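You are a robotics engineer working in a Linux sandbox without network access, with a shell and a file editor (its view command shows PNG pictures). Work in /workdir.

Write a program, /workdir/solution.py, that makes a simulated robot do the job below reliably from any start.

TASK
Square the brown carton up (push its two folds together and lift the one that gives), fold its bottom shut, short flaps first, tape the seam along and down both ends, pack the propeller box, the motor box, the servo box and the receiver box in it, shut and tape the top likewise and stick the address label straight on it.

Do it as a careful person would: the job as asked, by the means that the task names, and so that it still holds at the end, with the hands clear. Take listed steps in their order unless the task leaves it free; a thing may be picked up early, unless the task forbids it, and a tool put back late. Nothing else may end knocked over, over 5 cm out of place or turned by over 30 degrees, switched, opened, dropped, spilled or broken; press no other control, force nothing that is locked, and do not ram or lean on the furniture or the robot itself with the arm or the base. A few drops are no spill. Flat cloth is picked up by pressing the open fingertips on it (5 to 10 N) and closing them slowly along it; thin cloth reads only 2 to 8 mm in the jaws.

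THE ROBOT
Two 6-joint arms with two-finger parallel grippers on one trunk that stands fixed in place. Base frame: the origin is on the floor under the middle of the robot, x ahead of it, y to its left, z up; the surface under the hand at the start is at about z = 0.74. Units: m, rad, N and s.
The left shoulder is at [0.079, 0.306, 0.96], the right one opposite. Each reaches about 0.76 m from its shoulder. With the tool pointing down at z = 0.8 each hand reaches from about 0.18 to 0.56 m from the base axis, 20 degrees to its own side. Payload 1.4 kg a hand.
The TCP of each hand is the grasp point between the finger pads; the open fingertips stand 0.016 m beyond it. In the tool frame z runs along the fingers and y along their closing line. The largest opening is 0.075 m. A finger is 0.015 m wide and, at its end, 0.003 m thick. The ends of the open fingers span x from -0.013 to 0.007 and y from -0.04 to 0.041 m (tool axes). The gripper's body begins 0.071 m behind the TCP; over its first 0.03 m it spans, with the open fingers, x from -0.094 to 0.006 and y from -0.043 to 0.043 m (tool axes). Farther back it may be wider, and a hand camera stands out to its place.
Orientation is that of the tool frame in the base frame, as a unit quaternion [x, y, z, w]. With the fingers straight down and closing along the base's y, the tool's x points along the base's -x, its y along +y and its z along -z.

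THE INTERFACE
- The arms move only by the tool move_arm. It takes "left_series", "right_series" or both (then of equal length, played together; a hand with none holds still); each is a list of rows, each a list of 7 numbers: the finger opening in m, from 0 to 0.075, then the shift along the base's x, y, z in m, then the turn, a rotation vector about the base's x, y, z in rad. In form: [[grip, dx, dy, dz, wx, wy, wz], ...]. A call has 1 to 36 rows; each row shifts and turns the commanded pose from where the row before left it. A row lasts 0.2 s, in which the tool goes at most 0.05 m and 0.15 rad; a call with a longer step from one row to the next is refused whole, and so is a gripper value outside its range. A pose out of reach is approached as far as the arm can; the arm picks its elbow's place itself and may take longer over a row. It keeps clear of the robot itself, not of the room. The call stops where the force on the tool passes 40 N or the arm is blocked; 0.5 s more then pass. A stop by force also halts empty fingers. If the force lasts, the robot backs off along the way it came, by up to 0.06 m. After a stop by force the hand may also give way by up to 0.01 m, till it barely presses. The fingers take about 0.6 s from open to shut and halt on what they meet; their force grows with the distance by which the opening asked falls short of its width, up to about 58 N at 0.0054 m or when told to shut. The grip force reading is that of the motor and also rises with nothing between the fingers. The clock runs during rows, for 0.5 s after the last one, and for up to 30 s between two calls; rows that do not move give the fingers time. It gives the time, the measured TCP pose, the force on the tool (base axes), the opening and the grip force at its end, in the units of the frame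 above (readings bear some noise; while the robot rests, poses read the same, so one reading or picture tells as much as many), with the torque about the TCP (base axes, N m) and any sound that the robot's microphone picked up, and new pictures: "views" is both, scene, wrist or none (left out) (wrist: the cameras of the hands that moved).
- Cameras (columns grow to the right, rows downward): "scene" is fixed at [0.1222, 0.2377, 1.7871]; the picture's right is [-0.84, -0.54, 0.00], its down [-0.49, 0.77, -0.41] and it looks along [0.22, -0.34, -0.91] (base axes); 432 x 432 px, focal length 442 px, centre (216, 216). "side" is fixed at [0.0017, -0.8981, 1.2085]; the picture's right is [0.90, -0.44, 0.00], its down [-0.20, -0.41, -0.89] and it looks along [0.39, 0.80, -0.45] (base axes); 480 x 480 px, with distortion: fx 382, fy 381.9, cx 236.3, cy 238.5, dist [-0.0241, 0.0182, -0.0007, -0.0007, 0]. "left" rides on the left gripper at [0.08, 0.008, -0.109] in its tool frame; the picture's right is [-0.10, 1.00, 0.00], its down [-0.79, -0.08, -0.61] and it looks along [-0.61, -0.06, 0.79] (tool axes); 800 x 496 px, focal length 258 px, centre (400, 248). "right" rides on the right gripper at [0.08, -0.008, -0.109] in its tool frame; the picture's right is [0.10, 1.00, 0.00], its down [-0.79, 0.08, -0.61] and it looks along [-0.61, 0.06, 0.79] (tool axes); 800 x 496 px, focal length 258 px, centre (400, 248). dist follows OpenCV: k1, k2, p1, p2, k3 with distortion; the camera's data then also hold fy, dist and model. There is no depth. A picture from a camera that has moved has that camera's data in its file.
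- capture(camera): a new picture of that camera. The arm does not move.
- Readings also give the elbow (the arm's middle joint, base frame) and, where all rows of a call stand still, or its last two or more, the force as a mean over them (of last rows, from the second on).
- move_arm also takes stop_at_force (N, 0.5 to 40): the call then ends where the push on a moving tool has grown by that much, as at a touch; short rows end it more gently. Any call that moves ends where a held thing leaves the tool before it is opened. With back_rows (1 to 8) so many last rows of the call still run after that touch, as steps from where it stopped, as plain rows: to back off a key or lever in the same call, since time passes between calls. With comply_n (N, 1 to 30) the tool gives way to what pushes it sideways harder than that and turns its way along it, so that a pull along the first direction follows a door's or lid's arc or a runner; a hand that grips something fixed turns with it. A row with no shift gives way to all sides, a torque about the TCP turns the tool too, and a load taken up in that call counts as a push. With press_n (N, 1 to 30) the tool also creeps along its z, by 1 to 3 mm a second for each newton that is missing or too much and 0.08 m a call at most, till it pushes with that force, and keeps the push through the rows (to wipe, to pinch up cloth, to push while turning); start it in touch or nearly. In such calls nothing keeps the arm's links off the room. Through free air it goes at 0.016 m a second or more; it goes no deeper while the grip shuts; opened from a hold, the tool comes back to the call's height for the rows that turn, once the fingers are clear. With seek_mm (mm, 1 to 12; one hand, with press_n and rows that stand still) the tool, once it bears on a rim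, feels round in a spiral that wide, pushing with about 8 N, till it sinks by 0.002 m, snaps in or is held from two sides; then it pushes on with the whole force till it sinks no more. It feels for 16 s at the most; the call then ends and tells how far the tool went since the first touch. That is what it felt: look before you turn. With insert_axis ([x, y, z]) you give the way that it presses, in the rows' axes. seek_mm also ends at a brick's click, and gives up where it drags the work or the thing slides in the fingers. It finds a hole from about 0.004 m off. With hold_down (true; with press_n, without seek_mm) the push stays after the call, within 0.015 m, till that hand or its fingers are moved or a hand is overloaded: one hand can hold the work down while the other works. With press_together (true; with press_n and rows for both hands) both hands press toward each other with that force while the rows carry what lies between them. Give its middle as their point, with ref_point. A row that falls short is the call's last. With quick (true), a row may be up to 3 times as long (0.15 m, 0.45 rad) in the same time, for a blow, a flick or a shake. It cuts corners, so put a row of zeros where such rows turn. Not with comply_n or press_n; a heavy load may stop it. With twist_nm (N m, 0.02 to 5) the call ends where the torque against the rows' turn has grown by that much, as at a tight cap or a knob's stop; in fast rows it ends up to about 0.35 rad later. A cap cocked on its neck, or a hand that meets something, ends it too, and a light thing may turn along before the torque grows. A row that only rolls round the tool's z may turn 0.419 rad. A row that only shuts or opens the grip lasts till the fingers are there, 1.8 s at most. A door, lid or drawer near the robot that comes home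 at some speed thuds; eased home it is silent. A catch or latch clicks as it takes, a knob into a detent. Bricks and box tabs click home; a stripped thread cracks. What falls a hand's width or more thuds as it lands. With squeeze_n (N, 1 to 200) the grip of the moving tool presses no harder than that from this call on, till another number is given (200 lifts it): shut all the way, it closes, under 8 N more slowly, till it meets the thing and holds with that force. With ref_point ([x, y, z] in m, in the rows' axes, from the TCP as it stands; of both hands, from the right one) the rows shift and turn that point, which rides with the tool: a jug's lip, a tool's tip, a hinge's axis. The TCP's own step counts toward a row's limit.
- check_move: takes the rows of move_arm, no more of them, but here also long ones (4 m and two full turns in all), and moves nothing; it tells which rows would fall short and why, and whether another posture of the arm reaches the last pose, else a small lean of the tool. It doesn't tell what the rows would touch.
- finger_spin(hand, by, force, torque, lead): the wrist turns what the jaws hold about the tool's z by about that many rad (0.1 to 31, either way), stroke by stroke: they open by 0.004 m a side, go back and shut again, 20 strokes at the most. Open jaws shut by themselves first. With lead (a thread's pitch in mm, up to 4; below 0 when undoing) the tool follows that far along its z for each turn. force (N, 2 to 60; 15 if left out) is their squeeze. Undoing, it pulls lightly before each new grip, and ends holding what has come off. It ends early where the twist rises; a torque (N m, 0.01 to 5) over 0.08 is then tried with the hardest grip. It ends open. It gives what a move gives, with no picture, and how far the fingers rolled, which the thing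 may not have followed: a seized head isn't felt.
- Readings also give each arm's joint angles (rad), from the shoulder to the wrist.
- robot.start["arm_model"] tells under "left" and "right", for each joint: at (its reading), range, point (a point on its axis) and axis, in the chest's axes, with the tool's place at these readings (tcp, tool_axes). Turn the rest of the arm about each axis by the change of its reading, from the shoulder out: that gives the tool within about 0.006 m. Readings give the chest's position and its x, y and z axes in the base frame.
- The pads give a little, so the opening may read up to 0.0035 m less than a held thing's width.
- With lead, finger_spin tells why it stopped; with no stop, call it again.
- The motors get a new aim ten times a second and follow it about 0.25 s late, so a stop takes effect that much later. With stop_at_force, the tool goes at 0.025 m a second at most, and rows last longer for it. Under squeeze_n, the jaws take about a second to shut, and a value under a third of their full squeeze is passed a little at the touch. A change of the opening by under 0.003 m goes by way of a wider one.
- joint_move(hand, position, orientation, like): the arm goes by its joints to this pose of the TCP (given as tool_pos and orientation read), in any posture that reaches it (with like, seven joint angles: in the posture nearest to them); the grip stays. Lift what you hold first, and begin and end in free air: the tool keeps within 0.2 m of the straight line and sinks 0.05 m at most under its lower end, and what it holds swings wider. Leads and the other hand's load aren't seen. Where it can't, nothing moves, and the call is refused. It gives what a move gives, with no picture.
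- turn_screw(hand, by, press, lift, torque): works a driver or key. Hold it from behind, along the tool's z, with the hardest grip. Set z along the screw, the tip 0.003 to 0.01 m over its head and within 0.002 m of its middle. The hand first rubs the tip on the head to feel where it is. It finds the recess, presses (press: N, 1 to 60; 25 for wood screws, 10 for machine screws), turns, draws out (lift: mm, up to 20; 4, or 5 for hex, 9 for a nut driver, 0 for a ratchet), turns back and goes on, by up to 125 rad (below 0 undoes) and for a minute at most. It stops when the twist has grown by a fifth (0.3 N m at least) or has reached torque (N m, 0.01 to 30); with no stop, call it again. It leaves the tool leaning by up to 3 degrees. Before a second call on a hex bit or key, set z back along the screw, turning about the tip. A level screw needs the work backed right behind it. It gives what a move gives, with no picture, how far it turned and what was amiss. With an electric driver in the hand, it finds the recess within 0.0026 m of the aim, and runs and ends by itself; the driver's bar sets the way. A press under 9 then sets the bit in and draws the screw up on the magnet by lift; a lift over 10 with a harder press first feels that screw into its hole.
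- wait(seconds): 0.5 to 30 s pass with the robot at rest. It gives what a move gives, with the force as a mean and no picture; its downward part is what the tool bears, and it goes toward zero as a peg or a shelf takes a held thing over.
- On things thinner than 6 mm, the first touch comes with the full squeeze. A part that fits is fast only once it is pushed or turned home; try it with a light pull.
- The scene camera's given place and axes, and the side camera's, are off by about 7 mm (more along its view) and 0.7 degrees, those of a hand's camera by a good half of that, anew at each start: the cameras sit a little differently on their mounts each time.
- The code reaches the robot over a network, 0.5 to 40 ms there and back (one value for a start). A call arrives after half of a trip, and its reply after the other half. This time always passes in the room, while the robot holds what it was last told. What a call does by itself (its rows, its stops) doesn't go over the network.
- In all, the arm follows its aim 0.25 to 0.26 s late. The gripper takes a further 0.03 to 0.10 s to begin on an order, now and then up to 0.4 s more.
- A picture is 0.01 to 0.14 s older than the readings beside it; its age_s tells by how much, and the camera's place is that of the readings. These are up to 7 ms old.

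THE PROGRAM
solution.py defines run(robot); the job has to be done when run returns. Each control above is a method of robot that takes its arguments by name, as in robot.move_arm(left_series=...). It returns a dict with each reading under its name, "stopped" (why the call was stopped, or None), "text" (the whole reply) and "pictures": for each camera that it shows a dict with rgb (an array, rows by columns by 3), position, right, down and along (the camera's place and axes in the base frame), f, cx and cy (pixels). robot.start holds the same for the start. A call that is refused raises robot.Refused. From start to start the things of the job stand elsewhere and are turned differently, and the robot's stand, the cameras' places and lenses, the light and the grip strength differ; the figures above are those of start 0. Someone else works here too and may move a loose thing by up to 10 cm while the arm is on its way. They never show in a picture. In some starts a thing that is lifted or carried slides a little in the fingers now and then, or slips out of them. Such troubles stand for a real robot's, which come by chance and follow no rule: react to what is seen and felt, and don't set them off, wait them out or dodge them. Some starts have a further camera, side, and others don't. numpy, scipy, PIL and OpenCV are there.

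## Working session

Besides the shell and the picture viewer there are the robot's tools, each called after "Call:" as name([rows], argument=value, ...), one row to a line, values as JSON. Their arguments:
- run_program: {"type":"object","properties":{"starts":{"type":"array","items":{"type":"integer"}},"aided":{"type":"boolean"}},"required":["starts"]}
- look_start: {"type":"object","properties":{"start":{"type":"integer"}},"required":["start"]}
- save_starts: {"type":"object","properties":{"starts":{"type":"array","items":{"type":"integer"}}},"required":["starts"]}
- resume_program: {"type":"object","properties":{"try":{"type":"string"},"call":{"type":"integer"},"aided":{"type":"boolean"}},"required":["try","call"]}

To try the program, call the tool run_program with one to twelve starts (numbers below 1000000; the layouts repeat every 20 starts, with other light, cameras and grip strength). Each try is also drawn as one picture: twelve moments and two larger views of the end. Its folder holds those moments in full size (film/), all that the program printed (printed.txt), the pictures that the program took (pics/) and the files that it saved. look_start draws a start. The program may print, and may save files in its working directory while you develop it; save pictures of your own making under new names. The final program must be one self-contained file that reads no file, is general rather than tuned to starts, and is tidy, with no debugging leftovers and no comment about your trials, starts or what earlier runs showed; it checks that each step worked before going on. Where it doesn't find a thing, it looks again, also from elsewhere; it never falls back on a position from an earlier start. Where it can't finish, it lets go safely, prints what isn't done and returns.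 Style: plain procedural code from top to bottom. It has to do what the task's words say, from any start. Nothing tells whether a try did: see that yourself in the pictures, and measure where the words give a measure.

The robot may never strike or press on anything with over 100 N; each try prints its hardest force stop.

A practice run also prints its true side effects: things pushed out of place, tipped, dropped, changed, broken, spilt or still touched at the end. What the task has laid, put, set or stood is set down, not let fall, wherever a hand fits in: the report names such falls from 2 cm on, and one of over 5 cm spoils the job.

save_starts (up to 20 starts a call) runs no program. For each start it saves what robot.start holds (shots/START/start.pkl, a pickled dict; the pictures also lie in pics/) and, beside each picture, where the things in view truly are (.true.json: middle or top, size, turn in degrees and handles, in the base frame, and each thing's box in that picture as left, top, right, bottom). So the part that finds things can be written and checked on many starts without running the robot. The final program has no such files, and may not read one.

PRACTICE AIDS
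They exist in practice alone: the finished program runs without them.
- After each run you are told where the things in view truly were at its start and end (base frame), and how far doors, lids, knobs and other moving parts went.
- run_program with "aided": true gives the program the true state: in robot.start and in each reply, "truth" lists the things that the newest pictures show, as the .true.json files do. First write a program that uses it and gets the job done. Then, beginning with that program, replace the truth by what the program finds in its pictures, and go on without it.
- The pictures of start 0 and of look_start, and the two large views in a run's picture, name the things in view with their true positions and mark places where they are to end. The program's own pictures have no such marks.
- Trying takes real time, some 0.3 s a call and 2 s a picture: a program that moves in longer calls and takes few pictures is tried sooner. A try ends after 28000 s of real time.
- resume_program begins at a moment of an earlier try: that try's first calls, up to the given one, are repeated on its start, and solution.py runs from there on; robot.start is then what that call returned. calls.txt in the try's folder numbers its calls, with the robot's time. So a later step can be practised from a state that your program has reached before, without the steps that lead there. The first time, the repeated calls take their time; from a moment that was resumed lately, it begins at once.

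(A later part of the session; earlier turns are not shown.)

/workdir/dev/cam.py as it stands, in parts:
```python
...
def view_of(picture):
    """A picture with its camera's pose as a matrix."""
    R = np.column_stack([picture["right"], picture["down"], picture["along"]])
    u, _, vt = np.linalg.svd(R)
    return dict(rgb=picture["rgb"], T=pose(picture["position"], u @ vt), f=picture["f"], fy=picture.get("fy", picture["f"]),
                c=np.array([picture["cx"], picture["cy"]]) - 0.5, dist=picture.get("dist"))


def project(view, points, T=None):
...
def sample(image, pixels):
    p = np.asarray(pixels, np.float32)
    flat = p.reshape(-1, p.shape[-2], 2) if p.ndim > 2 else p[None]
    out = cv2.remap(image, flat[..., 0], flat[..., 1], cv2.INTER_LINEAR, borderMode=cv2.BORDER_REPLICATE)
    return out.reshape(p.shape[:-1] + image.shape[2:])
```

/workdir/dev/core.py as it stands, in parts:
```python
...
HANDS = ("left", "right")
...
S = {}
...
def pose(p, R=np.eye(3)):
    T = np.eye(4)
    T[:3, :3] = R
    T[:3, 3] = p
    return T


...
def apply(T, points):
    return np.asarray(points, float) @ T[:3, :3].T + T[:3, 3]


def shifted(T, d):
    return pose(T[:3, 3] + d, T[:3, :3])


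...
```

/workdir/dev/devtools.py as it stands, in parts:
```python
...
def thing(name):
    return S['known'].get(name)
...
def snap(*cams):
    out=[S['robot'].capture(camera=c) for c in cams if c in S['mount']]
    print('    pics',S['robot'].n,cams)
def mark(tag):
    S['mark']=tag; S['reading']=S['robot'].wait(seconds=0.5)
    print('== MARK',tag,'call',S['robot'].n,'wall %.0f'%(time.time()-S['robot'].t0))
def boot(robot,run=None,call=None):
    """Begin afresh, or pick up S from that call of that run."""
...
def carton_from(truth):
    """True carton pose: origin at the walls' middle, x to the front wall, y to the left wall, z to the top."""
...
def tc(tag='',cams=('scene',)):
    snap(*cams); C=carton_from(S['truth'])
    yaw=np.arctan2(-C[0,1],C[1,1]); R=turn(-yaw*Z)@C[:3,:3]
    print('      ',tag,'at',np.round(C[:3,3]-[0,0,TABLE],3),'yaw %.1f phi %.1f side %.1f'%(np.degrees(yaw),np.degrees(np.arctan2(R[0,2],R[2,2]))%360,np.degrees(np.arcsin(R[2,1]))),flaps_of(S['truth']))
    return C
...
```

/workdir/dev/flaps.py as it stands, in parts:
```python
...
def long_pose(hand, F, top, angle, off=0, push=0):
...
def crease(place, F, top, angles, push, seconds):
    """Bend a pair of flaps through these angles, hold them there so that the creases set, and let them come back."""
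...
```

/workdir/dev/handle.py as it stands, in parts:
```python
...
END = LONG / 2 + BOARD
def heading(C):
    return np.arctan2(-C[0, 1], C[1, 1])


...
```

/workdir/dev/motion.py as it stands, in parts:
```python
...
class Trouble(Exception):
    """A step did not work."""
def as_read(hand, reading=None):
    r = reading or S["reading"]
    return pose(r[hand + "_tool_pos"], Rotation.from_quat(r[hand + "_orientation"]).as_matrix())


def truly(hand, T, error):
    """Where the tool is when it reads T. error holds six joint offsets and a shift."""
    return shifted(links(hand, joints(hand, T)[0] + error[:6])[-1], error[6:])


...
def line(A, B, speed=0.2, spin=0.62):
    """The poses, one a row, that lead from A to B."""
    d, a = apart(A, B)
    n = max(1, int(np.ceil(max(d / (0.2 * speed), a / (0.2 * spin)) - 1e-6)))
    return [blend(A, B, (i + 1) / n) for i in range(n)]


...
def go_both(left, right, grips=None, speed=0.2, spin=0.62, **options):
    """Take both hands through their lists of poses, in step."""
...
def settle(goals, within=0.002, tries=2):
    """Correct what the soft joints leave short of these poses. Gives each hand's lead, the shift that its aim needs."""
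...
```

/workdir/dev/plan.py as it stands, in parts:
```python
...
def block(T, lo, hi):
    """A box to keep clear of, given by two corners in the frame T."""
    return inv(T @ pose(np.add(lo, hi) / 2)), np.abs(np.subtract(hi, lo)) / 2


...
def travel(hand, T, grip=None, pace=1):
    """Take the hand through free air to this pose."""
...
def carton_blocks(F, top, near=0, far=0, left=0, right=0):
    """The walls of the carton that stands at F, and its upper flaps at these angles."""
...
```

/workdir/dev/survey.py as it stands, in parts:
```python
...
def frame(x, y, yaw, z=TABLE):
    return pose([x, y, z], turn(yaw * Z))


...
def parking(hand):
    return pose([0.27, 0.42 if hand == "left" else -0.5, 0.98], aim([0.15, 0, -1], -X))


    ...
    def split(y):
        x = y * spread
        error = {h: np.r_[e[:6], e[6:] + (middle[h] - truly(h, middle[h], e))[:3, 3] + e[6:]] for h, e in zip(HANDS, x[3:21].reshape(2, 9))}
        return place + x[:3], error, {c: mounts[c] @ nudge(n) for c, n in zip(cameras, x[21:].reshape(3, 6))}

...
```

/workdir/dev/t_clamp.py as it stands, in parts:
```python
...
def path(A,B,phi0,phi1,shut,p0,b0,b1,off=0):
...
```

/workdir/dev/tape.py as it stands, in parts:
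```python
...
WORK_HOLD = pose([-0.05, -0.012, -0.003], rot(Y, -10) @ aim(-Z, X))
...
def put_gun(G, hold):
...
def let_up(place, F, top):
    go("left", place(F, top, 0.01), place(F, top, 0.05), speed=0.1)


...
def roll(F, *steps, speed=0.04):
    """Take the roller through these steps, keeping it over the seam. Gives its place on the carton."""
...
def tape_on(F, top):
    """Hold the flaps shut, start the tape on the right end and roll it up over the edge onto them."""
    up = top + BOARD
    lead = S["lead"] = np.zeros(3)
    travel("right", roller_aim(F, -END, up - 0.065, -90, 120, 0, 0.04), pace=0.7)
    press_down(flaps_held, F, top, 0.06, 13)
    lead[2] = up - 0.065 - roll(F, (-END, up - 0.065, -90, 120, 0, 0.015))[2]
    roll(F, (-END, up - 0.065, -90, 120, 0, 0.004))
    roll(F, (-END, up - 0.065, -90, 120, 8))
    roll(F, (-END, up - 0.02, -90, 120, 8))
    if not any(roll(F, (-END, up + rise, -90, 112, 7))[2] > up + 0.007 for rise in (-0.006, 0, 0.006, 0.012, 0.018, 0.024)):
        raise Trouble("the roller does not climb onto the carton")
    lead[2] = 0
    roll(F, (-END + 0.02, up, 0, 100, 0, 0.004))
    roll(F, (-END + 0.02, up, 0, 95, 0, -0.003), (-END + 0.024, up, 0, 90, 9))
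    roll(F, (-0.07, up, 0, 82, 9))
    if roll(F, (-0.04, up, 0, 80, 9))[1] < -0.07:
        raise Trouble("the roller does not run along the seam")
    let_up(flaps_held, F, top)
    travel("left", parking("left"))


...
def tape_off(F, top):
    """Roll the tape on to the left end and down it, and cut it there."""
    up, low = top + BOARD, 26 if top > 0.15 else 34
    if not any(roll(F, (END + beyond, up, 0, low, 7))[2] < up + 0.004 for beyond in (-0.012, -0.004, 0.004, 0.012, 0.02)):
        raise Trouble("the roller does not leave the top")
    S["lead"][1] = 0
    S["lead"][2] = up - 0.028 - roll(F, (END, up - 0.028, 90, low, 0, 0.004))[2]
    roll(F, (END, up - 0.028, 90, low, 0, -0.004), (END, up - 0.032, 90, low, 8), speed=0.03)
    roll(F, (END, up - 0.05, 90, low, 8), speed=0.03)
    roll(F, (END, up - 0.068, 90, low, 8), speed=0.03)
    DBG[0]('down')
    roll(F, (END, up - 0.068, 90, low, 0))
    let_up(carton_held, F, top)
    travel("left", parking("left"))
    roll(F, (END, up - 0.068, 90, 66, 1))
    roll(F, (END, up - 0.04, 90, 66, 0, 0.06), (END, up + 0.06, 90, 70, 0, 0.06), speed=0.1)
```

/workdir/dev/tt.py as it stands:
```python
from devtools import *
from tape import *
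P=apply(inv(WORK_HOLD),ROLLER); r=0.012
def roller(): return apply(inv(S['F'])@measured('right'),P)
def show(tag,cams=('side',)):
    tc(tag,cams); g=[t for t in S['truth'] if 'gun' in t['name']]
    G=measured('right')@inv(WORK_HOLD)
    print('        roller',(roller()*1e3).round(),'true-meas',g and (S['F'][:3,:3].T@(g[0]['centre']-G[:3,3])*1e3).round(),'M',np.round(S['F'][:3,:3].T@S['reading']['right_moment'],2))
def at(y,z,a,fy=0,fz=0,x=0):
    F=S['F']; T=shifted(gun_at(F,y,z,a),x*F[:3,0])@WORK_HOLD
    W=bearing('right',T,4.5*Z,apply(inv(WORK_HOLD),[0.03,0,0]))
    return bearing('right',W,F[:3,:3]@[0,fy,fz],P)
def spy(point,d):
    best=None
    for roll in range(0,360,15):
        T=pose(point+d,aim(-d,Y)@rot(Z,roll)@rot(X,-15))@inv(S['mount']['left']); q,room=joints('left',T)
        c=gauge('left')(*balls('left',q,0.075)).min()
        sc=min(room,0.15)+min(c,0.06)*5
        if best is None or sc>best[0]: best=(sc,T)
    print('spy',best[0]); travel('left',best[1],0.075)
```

View /workdir/tmp/m.png

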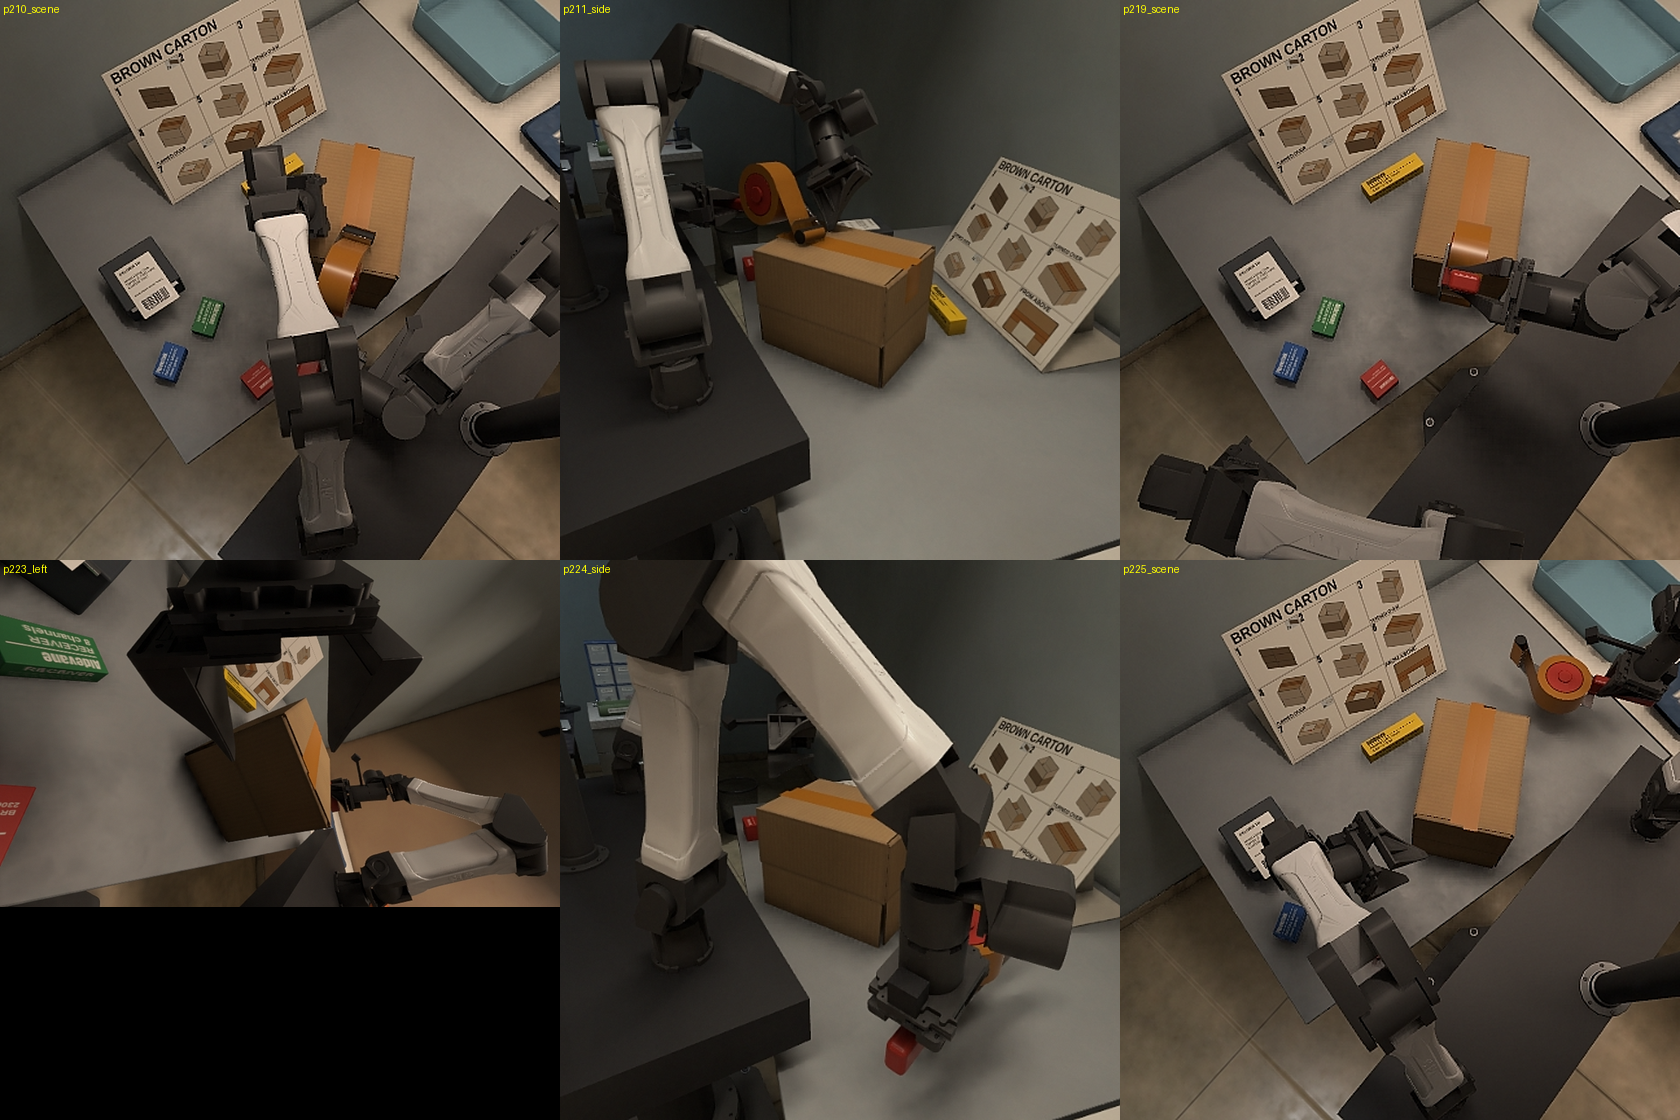

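```bash
cd /workdir; python3 - <<'EOF'
s=open('dev/tape.py').read()
s=s.replace('''    roll(F, (-END, up - 0.02, -90, 120, 8))
    if not any(roll(F, (-END, up + rise, -90, 112, 7))[2] > up + 0.007 for''','''    wall = roll(F, (-END, up - 0.02, -90, 120, 8))[1]
    if not any(roll(F, (-END, up + rise, -90, 112, 7))[1] > wall + 0.014 for''')
a=s.index('    if not any(roll(F, (END + beyond')
s=s[:a]+'''    level = roll(F, (0.095, up, 0, low, 8))[2]
    if not any(roll(F, (END + beyond, up, 0, low, 7))[2] < level - 0.012 for beyond in (-0.008, 0, 0.008, 0.016, 0.024)):
        raise Trouble("the roller does not leave the top")
    edge, S["lead"][1] = level - 0.012, 0
    S["lead"][2] = edge - 0.024 - roll(F, (END, edge - 0.024, 90, low, 0, 0.004))[2]
    roll(F, (END, edge - 0.024, 90, low, 0, -0.004), (END, edge - 0.028, 90, low, 8), speed=0.03)
    roll(F, (END, edge - 0.045, 90, low, 8), speed=0.03)
    roll(F, (END, edge - 0.062, 90, low, 8), speed=0.03)
    DBG[0]('down')
    roll(F, (END, edge - 0.062, 90, low, 0))
    let_up(carton_held, F, top)
    travel("left", parking("left"))
    roll(F, (END, edge - 0.062, 90, 66, 1))
    roll(F, (END, up - 0.04, 90, 66, 0, 0.06), (END, up + 0.06, 90, 70, 0, 0.06), speed=0.1)
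'''
open('dev/tape.py','w').write(s)
EOF

```

```text
(no output)
```

Call:
resume_program(try="049_start2", call=204, aided=true)

```text
start 2: the program ran to its end; ended at 388 s after 23 calls; force stops 0; side effects: parcel gun is still touched; picture: runs/051_start2/film.png
truly, at the start (base frame, m): brown carton middle [0.401, -0.038, 0.742], turned -103.0 degrees; propeller box middle [0.577, -0.165, 0.757], turned -105.0 degrees; brown carton inside top [0.357, -0.029, 0.828], turned -103.0 degrees; motor box middle [0.305, 0.18, 0.76], turned 82.0 degrees; servo box middle [0.456, 0.267, 0.758], turned -66.0 degrees; receiver box middle [0.465, 0.155, 0.753], turned 115.0 degrees; address label middle [0.581, 0.193, 0.815], turned -103.0 degrees; brown carton back bottom flap middle [0.272, -0.184, 0.752], turned to 0.0 degrees (shut 90.0, open 0.0); brown carton back wall middle [0.364, -0.204, 0.752], turned to 178.0 degrees (shut 90.0, open 0.0); brown carton front bottom flap middle [0.309, -0.018, 0.742], turned to 0.0 degrees (shut 90.0, open 0.0); brown carton right bottom flap middle [0.268, -0.219, 0.745], turned to -0.0 degrees (shut 90.0, open 0.0); brown carton left bottom flap middle [0.321, 0.016, 0.749], turned to 0.0 degrees (shut 90.0, open 0.0); brown carton right wall middle [0.356, -0.239, 0.745], turned to 2.0 degrees (shut 90.0, open 0.0); brown carton left wall middle [0.409, -0.004, 0.749], turned to 2.0 degrees (shut 90.0, open 0.0); brown carton back top flap middle [0.455, -0.225, 0.752], turned to 0.0 degrees (shut 90.0, open 0.0); brown carton front top flap middle [0.493, -0.059, 0.742], turned to 0.0 degrees (shut 90.0, open 0.0)
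truly, at the end (base frame, m): brown carton middle [0.307, -0.215, 0.876], turned -59.0 degrees; propeller box middle [0.577, -0.165, 0.757], turned -105.0 degrees; brown carton inside top [0.381, -0.17, 0.921], turned -59.0 degrees; motor box middle [0.305, 0.18, 0.76], turned 82.0 degrees; servo box middle [0.456, 0.267, 0.758], turned -66.0 degrees; receiver box middle [0.465, 0.155, 0.753], turned 115.0 degrees; address label middle [0.581, 0.193, 0.815], turned -103.0 degrees; red tape gun middle [0.331, -0.46, 0.859], turned 22.0 degrees; brown carton left wall middle [0.319, -0.069, 0.876], turned to 87.7 degrees (shut 90.0, open 0.0); brown carton left bottom flap middle [0.34, -0.106, 0.923], turned to 90.4 degrees (shut 90.0, open 0.0); brown carton left top flap middle [0.319, -0.069, 0.787], turned to -0.0 degrees (shut 90.0, open 0.0); brown carton back bottom flap middle [0.421, -0.153, 0.927], turned to 90.3 degrees (shut 90.0, open 0.0); brown carton back wall middle [0.458, -0.13, 0.876], turned to 92.3 degrees (shut 90.0, open 0.0); brown carton front bottom flap middle [0.343, -0.193, 0.927], turned to 90.2 degrees (shut 90.0, open 0.0); brown carton back top flap middle [0.458, -0.131, 0.783], turned to 0.8 degrees (shut 90.0, open 0.0); brown carton front top flap middle [0.307, -0.215, 0.783], turned to -0.1 degrees (shut 90.0, open 0.0)
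truly, parts that move: brown carton back bottom flap turns from 90 (shut) to 0 (open) degrees: 0 at the start, 0 to 90.3 on the way, 90.3 at the end; brown carton back wall turns from 90 (shut) to 0 (open) degrees: 178 at the start, 92.3 to 178 on the way, 92.3 at the end; brown carton front bottom flap turns from 90 (shut) to 0 (open) degrees: 0 at the start, 0 to 90.3 on the way, 90.2 at the end; brown carton right bottom flap turns from 90 (shut) to 0 (open) degrees: -0 at the start, -0 to 92.6 on the way, 92.2 at the end; brown carton left bottom flap turns from 90 (shut) to 0 (open) degrees: 0 at the start, 0 to 90.6 on the way, 90.4 at the end; brown carton right wall turns from 90 (shut) to 0 (open) degrees: 2 at the start, 2 to 87.7 on the way, 87.7 at the end; brown carton left wall turns from 90 (shut) to 0 (open) degrees: 2 at the start, 2 to 87.7 on the way, 87.7 at the end; brown carton back top flap turns from 90 (shut) to 0 (open) degrees: 0 at the start, 0 to 0.8 on the way, 0.8 at the end
```

```bash
cd /workdir; dev/V 3 560 all
```

```text
resumed; off by [array([-0.1,  0.6, -0.4]), array([-0.4,  0.1,  0.3])]
#205 t=350.6 R e=[-1 -9 -4] a=7.0 F=[ 0 -3  1] g=0.0219  {'heard': 'rip'}
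[ 0.095  0.19   0.    26.     8.   ] [0.003 0.1   0.192] [0.006 0.005 0.   ] rip
#206 t=351.7 R e=[-1 -6 -4] a=5.2 F=[ 2 -2  2] g=0.0219  {'heard': 'rip'}
[ 0.115  0.19   0.    26.     7.   ] [0.005 0.123 0.193] [0.003 0.005 0.   ] rip
[ 0.124  0.19   0.    26.     7.   ] [0.006 0.149 0.174] [-0.001  0.005  0.   ] None
[ 0.124  0.156 90.    26.     0.     0.004] [-0.003  0.138  0.155] [0.001 0.    0.   ] None
#209 t=355.9 R e=[-7 21 -9] a=14.6 F=[-3  6 -3] g=0.022  {'heard': 'rip'}
[ 0.124  0.152 90.    26.     8.   ] [-0.002  0.128  0.154] [0.002 0.    0.002] rip
[ 0.124  0.135 90.    26.     8.   ] [-0.003  0.122  0.146] [0.004 0.    0.002] None
#211 t=358.2 R e=[-8 20 -6] a=12.5 F=[-6  7 -1] g=0.022  {'heard': 'rip'}
[ 0.124  0.118 90.    26.     8.   ] [-0.002  0.122  0.129] [0.005 0.    0.002] rip
rip
       down at [ 0.367 -0.159  0.136] yaw 31.5 phi 180.1 side 0.1 BB=90 BW=92 FB=90 LB=91 LW=88 RB=93 RW=88
        roller [ -2. 122. 129.] true-meas [-2.  6.  4.] M [ 0.97  0.09 -0.15]
== MARK down call 214 wall 18
[ 0.124  0.118 90.    26.     0.   ] [0.    0.128 0.125] [0.005 0.    0.002] None
[ 0.124  0.118 90.    66.     1.   ] [0.007 0.123 0.126] [0.001 0.    0.002] None
#219 t=373.0 R e=[ -3  -2 -12] a=1.8 F=[-1  1 -6] g=0.022  {'heard': 'snap'}
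[ 0.124  0.25  90.    70.     0.     0.06 ] [0.002 0.192 0.253] [-0.     0.     0.002] snap
== MARK taped call 220 wall 38
       taped at [ 0.382 -0.173  0.136] yaw 30.7 phi 180.2 side 0.1 BB=90 BW=92 FB=90 LB=90 LW=88 RB=92
spy 0.44999999999999996
       spy at [ 0.382 -0.173  0.136] yaw 30.2 phi 180.0 side 0.0 BB=90 BW=92 FB=90 LB=90 LW=88
        roller [ -63. -300.  111.] true-meas [2. 8. 1.] M [-0.06  0.36 -0.01]
(1680, 1120)
```

View /workdir/tmp/m.png

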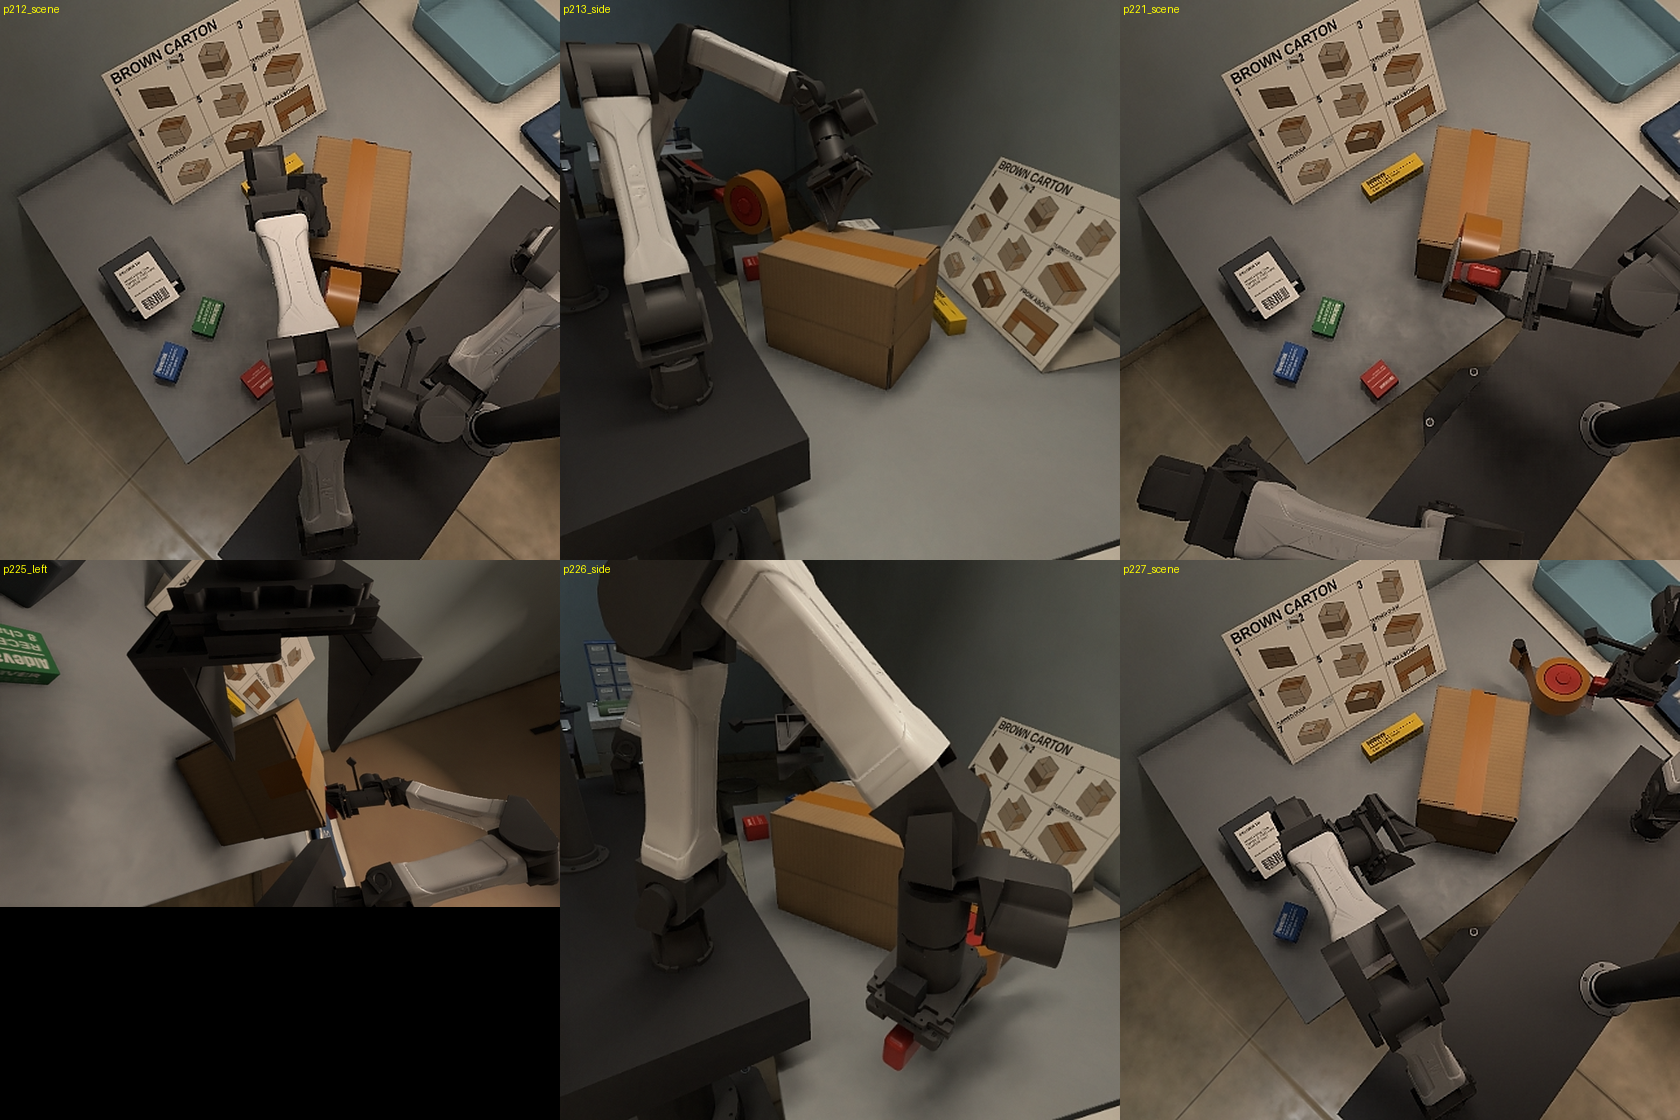

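```bash
cd /workdir; cat > dev/rect.py <<'EOF'
"""rect.py RUN call:cam:face ... rectified faces (left,right,up) of the true carton, 2 px a mm, ticks each cm."""
import sys,pickle,glob
sys.path.insert(0,'/workdir/dev')
from devtools import *
from handle import *
d=sorted(glob.glob(f'/workdir/runs/{sys.argv[1]}*'))[0]; log={}
with open(d+'/log.pkl','rb') as f:
    while True:
        try: e=pickle.load(f); log[e[0]]=e
        except EOFError: break
out=[]
for a in sys.argv[2:]:
    n,cam,face=a.split(':'); n=int(n); _,_,_,e,s=log[n]; S.update(s)
    v=view_of(dict(e['pictures'][cam],rgb=cv2.imread(f'{d}/p{n:03d}_{cam}.png')))
    if cam in HANDS:
        r=next(log[k][3] for k in range(n,0,-1) if cam+'_tool_pos' in log[k][3]); v['T']=truly(cam,as_read(cam,r),s['error'][cam])@s['mount'][cam]
    else: v['T']=s['mount'][cam]
    C=carton_from(max((log[k][3].get('truth',[]) for k in range(n-2,n+3) if k in log),key=len))
    F=frame(*C[:2,3],heading(C),C[2,3]+0.054)
    u,w=np.meshgrid(np.arange(-130,130,.5)/1e3,np.arange(-30,130,.5)/1e3)
    P={'left':np.dstack([-u,0*u+END,-w]),'right':np.dstack([u,0*u-END,-w]),'up':np.dstack([-(w-0.05)*1.25,-u,0*u])}[face]
    im=np.clip(sample(v['rgb'],project(v,apply(F,P))).astype(float)*(2.2 if face!='up' else 1),0,255).astype(np.uint8)
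    for k in range(0,11): cv2.line(im,(170,60+20*k),(180+10*(k%5==0),60+20*k),(255,255,255))
    out.append(im)
cv2.imwrite('/workdir/tmp/m.png',np.hstack(out))
EOF
python3 dev/rect.py 051 225:left:left 227:scene:left 213:side:right
```

```text
(no output)
```

View /workdir/tmp/m.png

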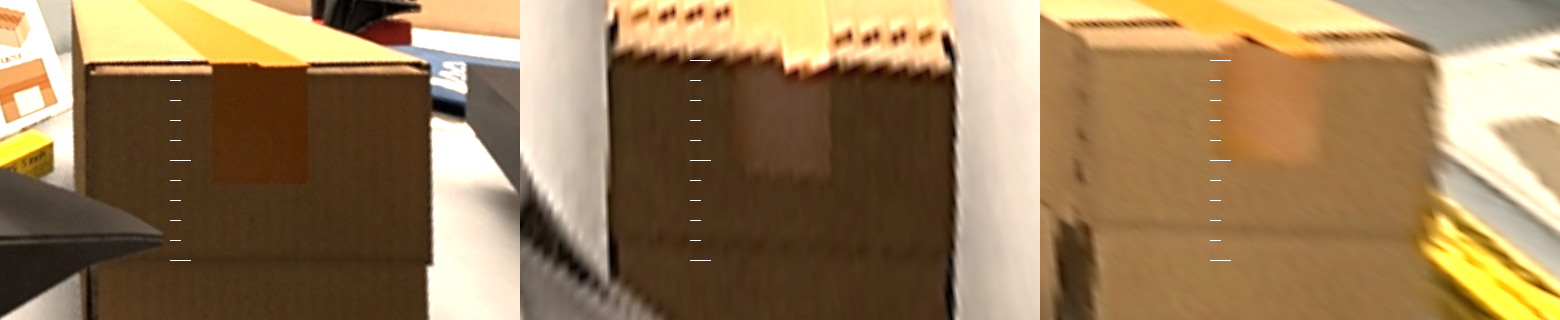

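```bash
cd /workdir; cat > solution.py <<'EOF'
import sys; sys.path.insert(0,'/workdir/dev')
from tt import *
def standing(tag,*flaps):
    C=tc(tag); F=S['F']=frame(*C[:2,3],heading(C)); S['world']['carton']=carton_blocks(F,0.1863,*flaps); return F
def run(robot):
    boot(robot,'047',134); robot=S['robot']; top=0.1863; robot.quiet=True
    F=standing('up')
    crease(short_pose,F,top,(0,15,30,50,70,90,105),3,10); F=standing('short',0,0,60,60)
    ready = {h: long_pose(h, F, top, 0, 0.02) for h in HANDS}
    for hand in HANDS[::-1]: travel(hand, ready[hand], 0)
    settle(ready); robot.quiet=False
    for a in (0,10,20,35,50,70,90):
        go_both(*[[long_pose(h, F, top, a, 0, 5 * min(1, a / 30))] for h in HANDS], speed=0.06); tc(a)
EOF
python3 dev/dry.py 047 134 | tail -4
```

```text
dry run ok, t = 205.9
```

Call:
resume_program(try="047_start2", call=134, aided=true)

```text
start 2: the program ran to its end; ended at 223 s after 26 calls; force stops 2, the hardest at 42 N; side effects: parcel back bottom is still touched; parcel front bottom is still touched; picture: runs/052_start2/film.png
truly, at the start (base frame, m): brown carton middle [0.401, -0.038, 0.742], turned -103.0 degrees; propeller box middle [0.577, -0.165, 0.757], turned -105.0 degrees; brown carton inside top [0.357, -0.029, 0.828], turned -103.0 degrees; motor box middle [0.305, 0.18, 0.76], turned 82.0 degrees; servo box middle [0.456, 0.267, 0.758], turned -66.0 degrees; receiver box middle [0.465, 0.155, 0.753], turned 115.0 degrees; address label middle [0.581, 0.193, 0.815], turned -103.0 degrees; brown carton back bottom flap middle [0.272, -0.184, 0.752], turned to 0.0 degrees (shut 90.0, open 0.0); brown carton back wall middle [0.364, -0.204, 0.752], turned to 178.0 degrees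 (shut 90.0, open 0.0); brown carton front bottom flap middle [0.309, -0.018, 0.742], turned to 0.0 degrees (shut 90.0, open 0.0); brown carton right bottom flap middle [0.268, -0.219, 0.745], turned to -0.0 degrees (shut 90.0, open 0.0); brown carton left bottom flap middle [0.321, 0.016, 0.749], turned to 0.0 degrees (shut 90.0, open 0.0); brown carton right wall middle [0.356, -0.239, 0.745], turned to 2.0 degrees (shut 90.0, open 0.0); brown carton left wall middle [0.409, -0.004, 0.749], turned to 2.0 degrees (shut 90.0, open 0.0); brown carton back top flap middle [0.455, -0.225, 0.752], turned to 0.0 degrees (shut 90.0, open 0.0); brown carton front top flap middle [0.493, -0.059, 0.742], turned to 0.0 degrees (shut 90.0, open 0.0)
truly, at the end (base frame, m): brown carton middle [0.321, -0.181, 0.876], turned -60.0 degrees; propeller box middle [0.577, -0.165, 0.757], turned -105.0 degrees; brown carton inside top [0.396, -0.136, 0.919], turned -60.0 degrees; motor box middle [0.305, 0.18, 0.76], turned 82.0 degrees; servo box middle [0.456, 0.267, 0.758], turned -66.0 degrees; receiver box middle [0.465, 0.155, 0.753], turned 115.0 degrees; address label middle [0.581, 0.193, 0.815], turned -103.0 degrees; brown carton front bottom flap middle [0.326, -0.178, 0.97], turned to 5.0 degrees (shut 90.0, open 0.0); brown carton back bottom flap middle [0.469, -0.094, 0.966], turned to 4.8 degrees (shut 90.0, open 0.0); brown carton left bottom flap middle [0.355, -0.064, 0.941], turned to 63.1 degrees (shut 90.0, open 0.0); brown carton back wall middle [0.471, -0.093, 0.872], turned to 90.1 degrees (shut 90.0, open 0.0); brown carton left wall middle [0.334, -0.032, 0.874], turned to 89.9 degrees (shut 90.0, open 0.0); brown carton right bottom flap middle [0.439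, -0.209, 0.941], turned to 61.8 degrees (shut 90.0, open 0.0); brown carton front top flap middle [0.316, -0.184, 0.783], turned to -5.0 degrees (shut 90.0, open 0.0); brown carton left top flap middle [0.333, -0.033, 0.784], turned to -0.2 degrees (shut 90.0, open 0.0); brown carton back top flap middle [0.458, -0.101, 0.781], turned to 17.5 degrees (shut 90.0, open 0.0)
truly, parts that move: brown carton back bottom flap turns from 90 (shut) to 0 (open) degrees: 0 at the start, -1.5 to 5.1 on the way, 4.8 at the end; brown carton back wall turns from 90 (shut) to 0 (open) degrees: 178 at the start, 88.2 to 178 on the way, 90.1 at the end; brown carton front bottom flap turns from 90 (shut) to 0 (open) degrees: 0 at the start, -1.5 to 5.1 on the way, 5 at the end; brown carton right bottom flap turns from 90 (shut) to 0 (open) degrees: -0 at the start, -0 to 103.7 on the way, 61.8 at the end; brown carton left bottom flap turns from 90 (shut) to 0 (open) degrees: 0 at the start, -22.1 to 105.9 on the way, 63.1 at the end; brown carton right wall turns from 90 (shut) to 0 (open) degrees: 2 at the start, 2 to 91.8 on the way, 89.9 at the end; brown carton left wall turns from 90 (shut) to 0 (open) degrees: 2 at the start, 2 to 91.8 on the way, 89.9 at the end; brown carton back top flap turns from 90 (shut) to 0 (open) degrees: 0 at the start, -0.1 to 17.5 on the way, 17.5 at the end
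```

```bash
cd /workdir; dev/L
```

```text
resumed; off by [array([-0.2, -0.2,  0.2]), array([ 0. ,  0.2, -0.2])]
       up at [ 0.371 -0.152  0.136] yaw 30.1 phi 180.0 side 0.0 LB=-6
       short at [ 0.373 -0.151  0.136] yaw 27.5 phi 180.0 side 0.0 BB=-2 BW=92 FB=-2 LB=63 LW=88 RB=62 RW=88
#147 t=216.0 L e=[-2  0 -3] a=1.0 F=[ 4 -1 -1] g=0.0002 R e=[-7 -6 -6] a=1.5 F=[-1 -1 -1] g=0.0 
       0 at [ 0.368 -0.152  0.136] yaw 28.9 phi 180.1 side 0.0 BW=93 LB=63 LW=87 RB=62
#149 t=217.0 L e=[ 8 -1  1] a=2.1 F=[6 1 0] g=0.0002 R e=[-14 -13 -12] a=4.3 F=[-5 -2 -1] g=0.0 
       10 at [ 0.367 -0.151  0.136] yaw 30.1 phi 180.0 side 0.0 BB=4 FB=4 LB=63 RB=62
#151 t=217.9 L e=[22  1  2] a=5.4 F=[9 5 3] g=0.0002 R e=[-24 -18 -18] a=7.2 F=[-10  -6   4] g=0.0 
       20 at [ 0.368 -0.15   0.136] yaw 30.1 phi 180.0 side 0.0 BB=5 FB=5 LB=63 RB=62
#153 t=219.0 L e=[44  3  7] a=11.2 F=[14  9  5] g=0.0002 R e=[-31 -19 -17] a=8.5 F=[-14 -11  13] g=0.0 
       35 at [ 0.374 -0.147  0.136] yaw 30.1 phi 180.1 side -0.0 BB=5 BT=6 FB=5 FT=-4 LB=63 RB=62
#155 t=220.1 L e=[60  5 16] a=15.5 F=[22 17 12] g=0.0002 R e=[-33 -17 -12] a=7.7 F=[-22 -17  24] g=0.0 
       50 at [ 0.38  -0.143  0.135] yaw 30.1 phi 180.1 side 0.1 BB=5 BT=10 FB=5 LB=63 RB=62
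#157 t=221.1 L e=[81 12 39] a=17.5 F=[0 6 3] g=0.0002 R e=[-41 -17   7] a=8.0 F=[-5 -4  3] g=0.0  STOP row 3 (right hand): passed its limit at 42 N (the readings are from after the stop)
       70 at [ 0.383 -0.144  0.136] yaw 30.4 phi 180.2 side 0.0 BB=5 BT=9 FB=5 LB=63 RB=62
#159 t=223.1 L e=[102  20  61] a=22.7 F=[0 7 4] g=0.0002 R e=[-26  -6  25] a=4.4 F=[-6 -7  6] g=0.0  STOP row 7 (left hand): passed its limit at 42 N (the readings are from after the stop)
       90 at [ 0.396 -0.137  0.134] yaw 30.3 phi 181.3 side 0.1 BB=5 BT=18 FB=5 LB=63 RB=62
```

```bash
cd /workdir; cat > solution.py <<'EOF'
import sys; sys.path.insert(0,'/workdir/dev')
from tt import *
def run(robot):
    boot(robot,'051',220); robot=S['robot']; top=0.1863; robot.quiet=True
    C=tc('taped'); F=S['F']=frame(*C[:2,3],heading(C)); S['world']['carton']=carton_blocks(F,top,90,90,90,90)
    G2=S['G']
    travel('right',shifted(G2@WORK_HOLD,0.05*Z),pace=0.7)
    put_gun(shifted(G2,[0.03,-0.0,0]),WORK_HOLD); travel('right',parking('right')); mark('gun down')
    t=thing('address label'); print(t,thing('label feeder'))
    L=pose(t['centre'],rot(Z,t['yaw'])); f=thing('label feeder'); S['world']['feeder']=[block(frame(*f['centre'][:2],np.radians(f['yaw'])),(-0.07,-0.07,0),(0.07,0.07,0.08))]
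    for d in ([-0.17,0.0,0.06],[-0.12,0.13,0.06],[-0.06,0.02,0.17],[-0.1,-0.12,0.08]):
        try: spy(L[:3,3]+[-0.02,0,0],np.array(d)); snap('left')
        except Trouble as e: print(e)
EOF
python3 dev/dry.py 051 220 | tail -4; grep spy tmp/dry/log.txt
```

```text
dry run ok, t = 406.7
spy 0.2936212944447152
spy 0.33718234618475634
spy 0.32324049211226213
spy 0.3082323671088093
```

Call:
resume_program(try="051_start2", call=220, aided=true)

```text
start 2: the program ran to its end; ended at 412 s after 18 calls; force stops 0; side effects: none; picture: runs/053_start2/film.png
truly, at the start (base frame, m): brown carton middle [0.401, -0.038, 0.742], turned -103.0 degrees; propeller box middle [0.577, -0.165, 0.757], turned -105.0 degrees; brown carton inside top [0.357, -0.029, 0.828], turned -103.0 degrees; motor box middle [0.305, 0.18, 0.76], turned 82.0 degrees; servo box middle [0.456, 0.267, 0.758], turned -66.0 degrees; receiver box middle [0.465, 0.155, 0.753], turned 115.0 degrees; address label middle [0.581, 0.193, 0.815], turned -103.0 degrees; brown carton back bottom flap middle [0.272, -0.184, 0.752], turned to 0.0 degrees (shut 90.0, open 0.0); brown carton back wall middle [0.364, -0.204, 0.752], turned to 178.0 degrees (shut 90.0, open 0.0); brown carton front bottom flap middle [0.309, -0.018, 0.742], turned to 0.0 degrees (shut 90.0, open 0.0); brown carton right bottom flap middle [0.268, -0.219, 0.745], turned to -0.0 degrees (shut 90.0, open 0.0); brown carton left bottom flap middle [0.321, 0.016, 0.749], turned to 0.0 degrees (shut 90.0, open 0.0); brown carton right wall middle [0.356, -0.239, 0.745], turned to 2.0 degrees (shut 90.0, open 0.0); brown carton left wall middle [0.409, -0.004, 0.749], turned to 2.0 degrees (shut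 90.0, open 0.0); brown carton back top flap middle [0.455, -0.225, 0.752], turned to 0.0 degrees (shut 90.0, open 0.0); brown carton front top flap middle [0.493, -0.059, 0.742], turned to 0.0 degrees (shut 90.0, open 0.0)
truly, at the end (base frame, m): brown carton middle [0.31, -0.221, 0.876], turned -58.0 degrees; propeller box middle [0.577, -0.165, 0.757], turned -105.0 degrees; brown carton inside top [0.384, -0.175, 0.921], turned -58.0 degrees; motor box middle [0.305, 0.18, 0.76], turned 82.0 degrees; servo box middle [0.456, 0.267, 0.758], turned -66.0 degrees; receiver box middle [0.465, 0.155, 0.753], turned 115.0 degrees; address label middle [0.581, 0.193, 0.815], turned -103.0 degrees; label feeder middle [0.607, 0.187, 0.777], turned -103.0 degrees; red tape gun middle [0.396, -0.456, 0.769], turned 25.0 degrees; brown carton right wall middle [0.449, -0.281, 0.876], turned to 87.7 degrees (shut 90.0, open 0.0); brown carton right bottom flap middle [0.428, -0.244, 0.922], turned to 92.2 degrees (shut 90.0, open 0.0); brown carton back wall middle [0.461, -0.135, 0.876], turned to 92.3 degrees (shut 90.0, open 0.0); brown carton front bottom flap middle [0.346, -0.198, 0.927], turned to 90.2 degrees (shut 90.0, open 0.0); brown carton left wall middle [0.321, -0.074, 0.876], turned to 87.7 degrees (shut 90.0, open 0.0); brown carton left top flap middle [0.321, -0.074, 0.787], turned to -0.0 degrees (shut 90.0, open 0.0); brown carton right top flap middle [0.449, -0.281, 0.787], turned to -0.0 degrees (shut 90.0, open 0.0)
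truly, parts that move: brown carton back bottom flap turns from 90 (shut) to 0 (open) degrees: 0 at the start, 0 to 90.3 on the way, 90.3 at the end; brown carton back wall turns from 90 (shut) to 0 (open) degrees: 178 at the start, 92.3 to 178 on the way, 92.3 at the end; brown carton front bottom flap turns from 90 (shut) to 0 (open) degrees: 0 at the start, 0 to 90.3 on the way, 90.2 at the end; brown carton right bottom flap turns from 90 (shut) to 0 (open) degrees: -0 at the start, -0 to 92.6 on the way, 92.2 at the end; brown carton left bottom flap turns from 90 (shut) to 0 (open) degrees: 0 at the start, 0 to 90.6 on the way, 90.4 at the end; brown carton right wall turns from 90 (shut) to 0 (open) degrees: 2 at the start, 2 to 87.7 on the way, 87.7 at the end; brown carton left wall turns from 90 (shut) to 0 (open) degrees: 2 at the start, 2 to 87.7 on the way, 87.7 at the end; brown carton back top flap turns from 90 (shut) to 0 (open) degrees: 0 at the start, 0 to 0.8 on the way, 0.8 at the end
```

```bash
cd /workdir; dev/V 2 800 left
```

```text
resumed; off by [array([ 0. ,  0.2, -0.1]), array([-0.4, -0.3, -0.4])]
       taped at [ 0.385 -0.178  0.136] yaw 31.0 phi 180.2 side 0.1 BB=90 BW=92 FB=90 LB=90 LW=88 RB=92
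== MARK gun down call 230 wall 31
{'name': 'address label', 'centre': [0.581, 0.193, 0.815], 'size': [0.076, 0.114, 0.0], 'yaw': -103.0, 'tilt': 0, 'foot_top_z': [0.814, 0.816]} {'name': 'label feeder', 'centre': [0.607, 0.187, 0.777], 'size': [0.12, 0.118, 0.075], 'yaw': -103.0, 'tilt': 0, 'f
spy 0.2936212944447152
spy 0.33718234618475634
spy 0.32324049211226213
spy 0.3082323671088093
(1600, 992)
```

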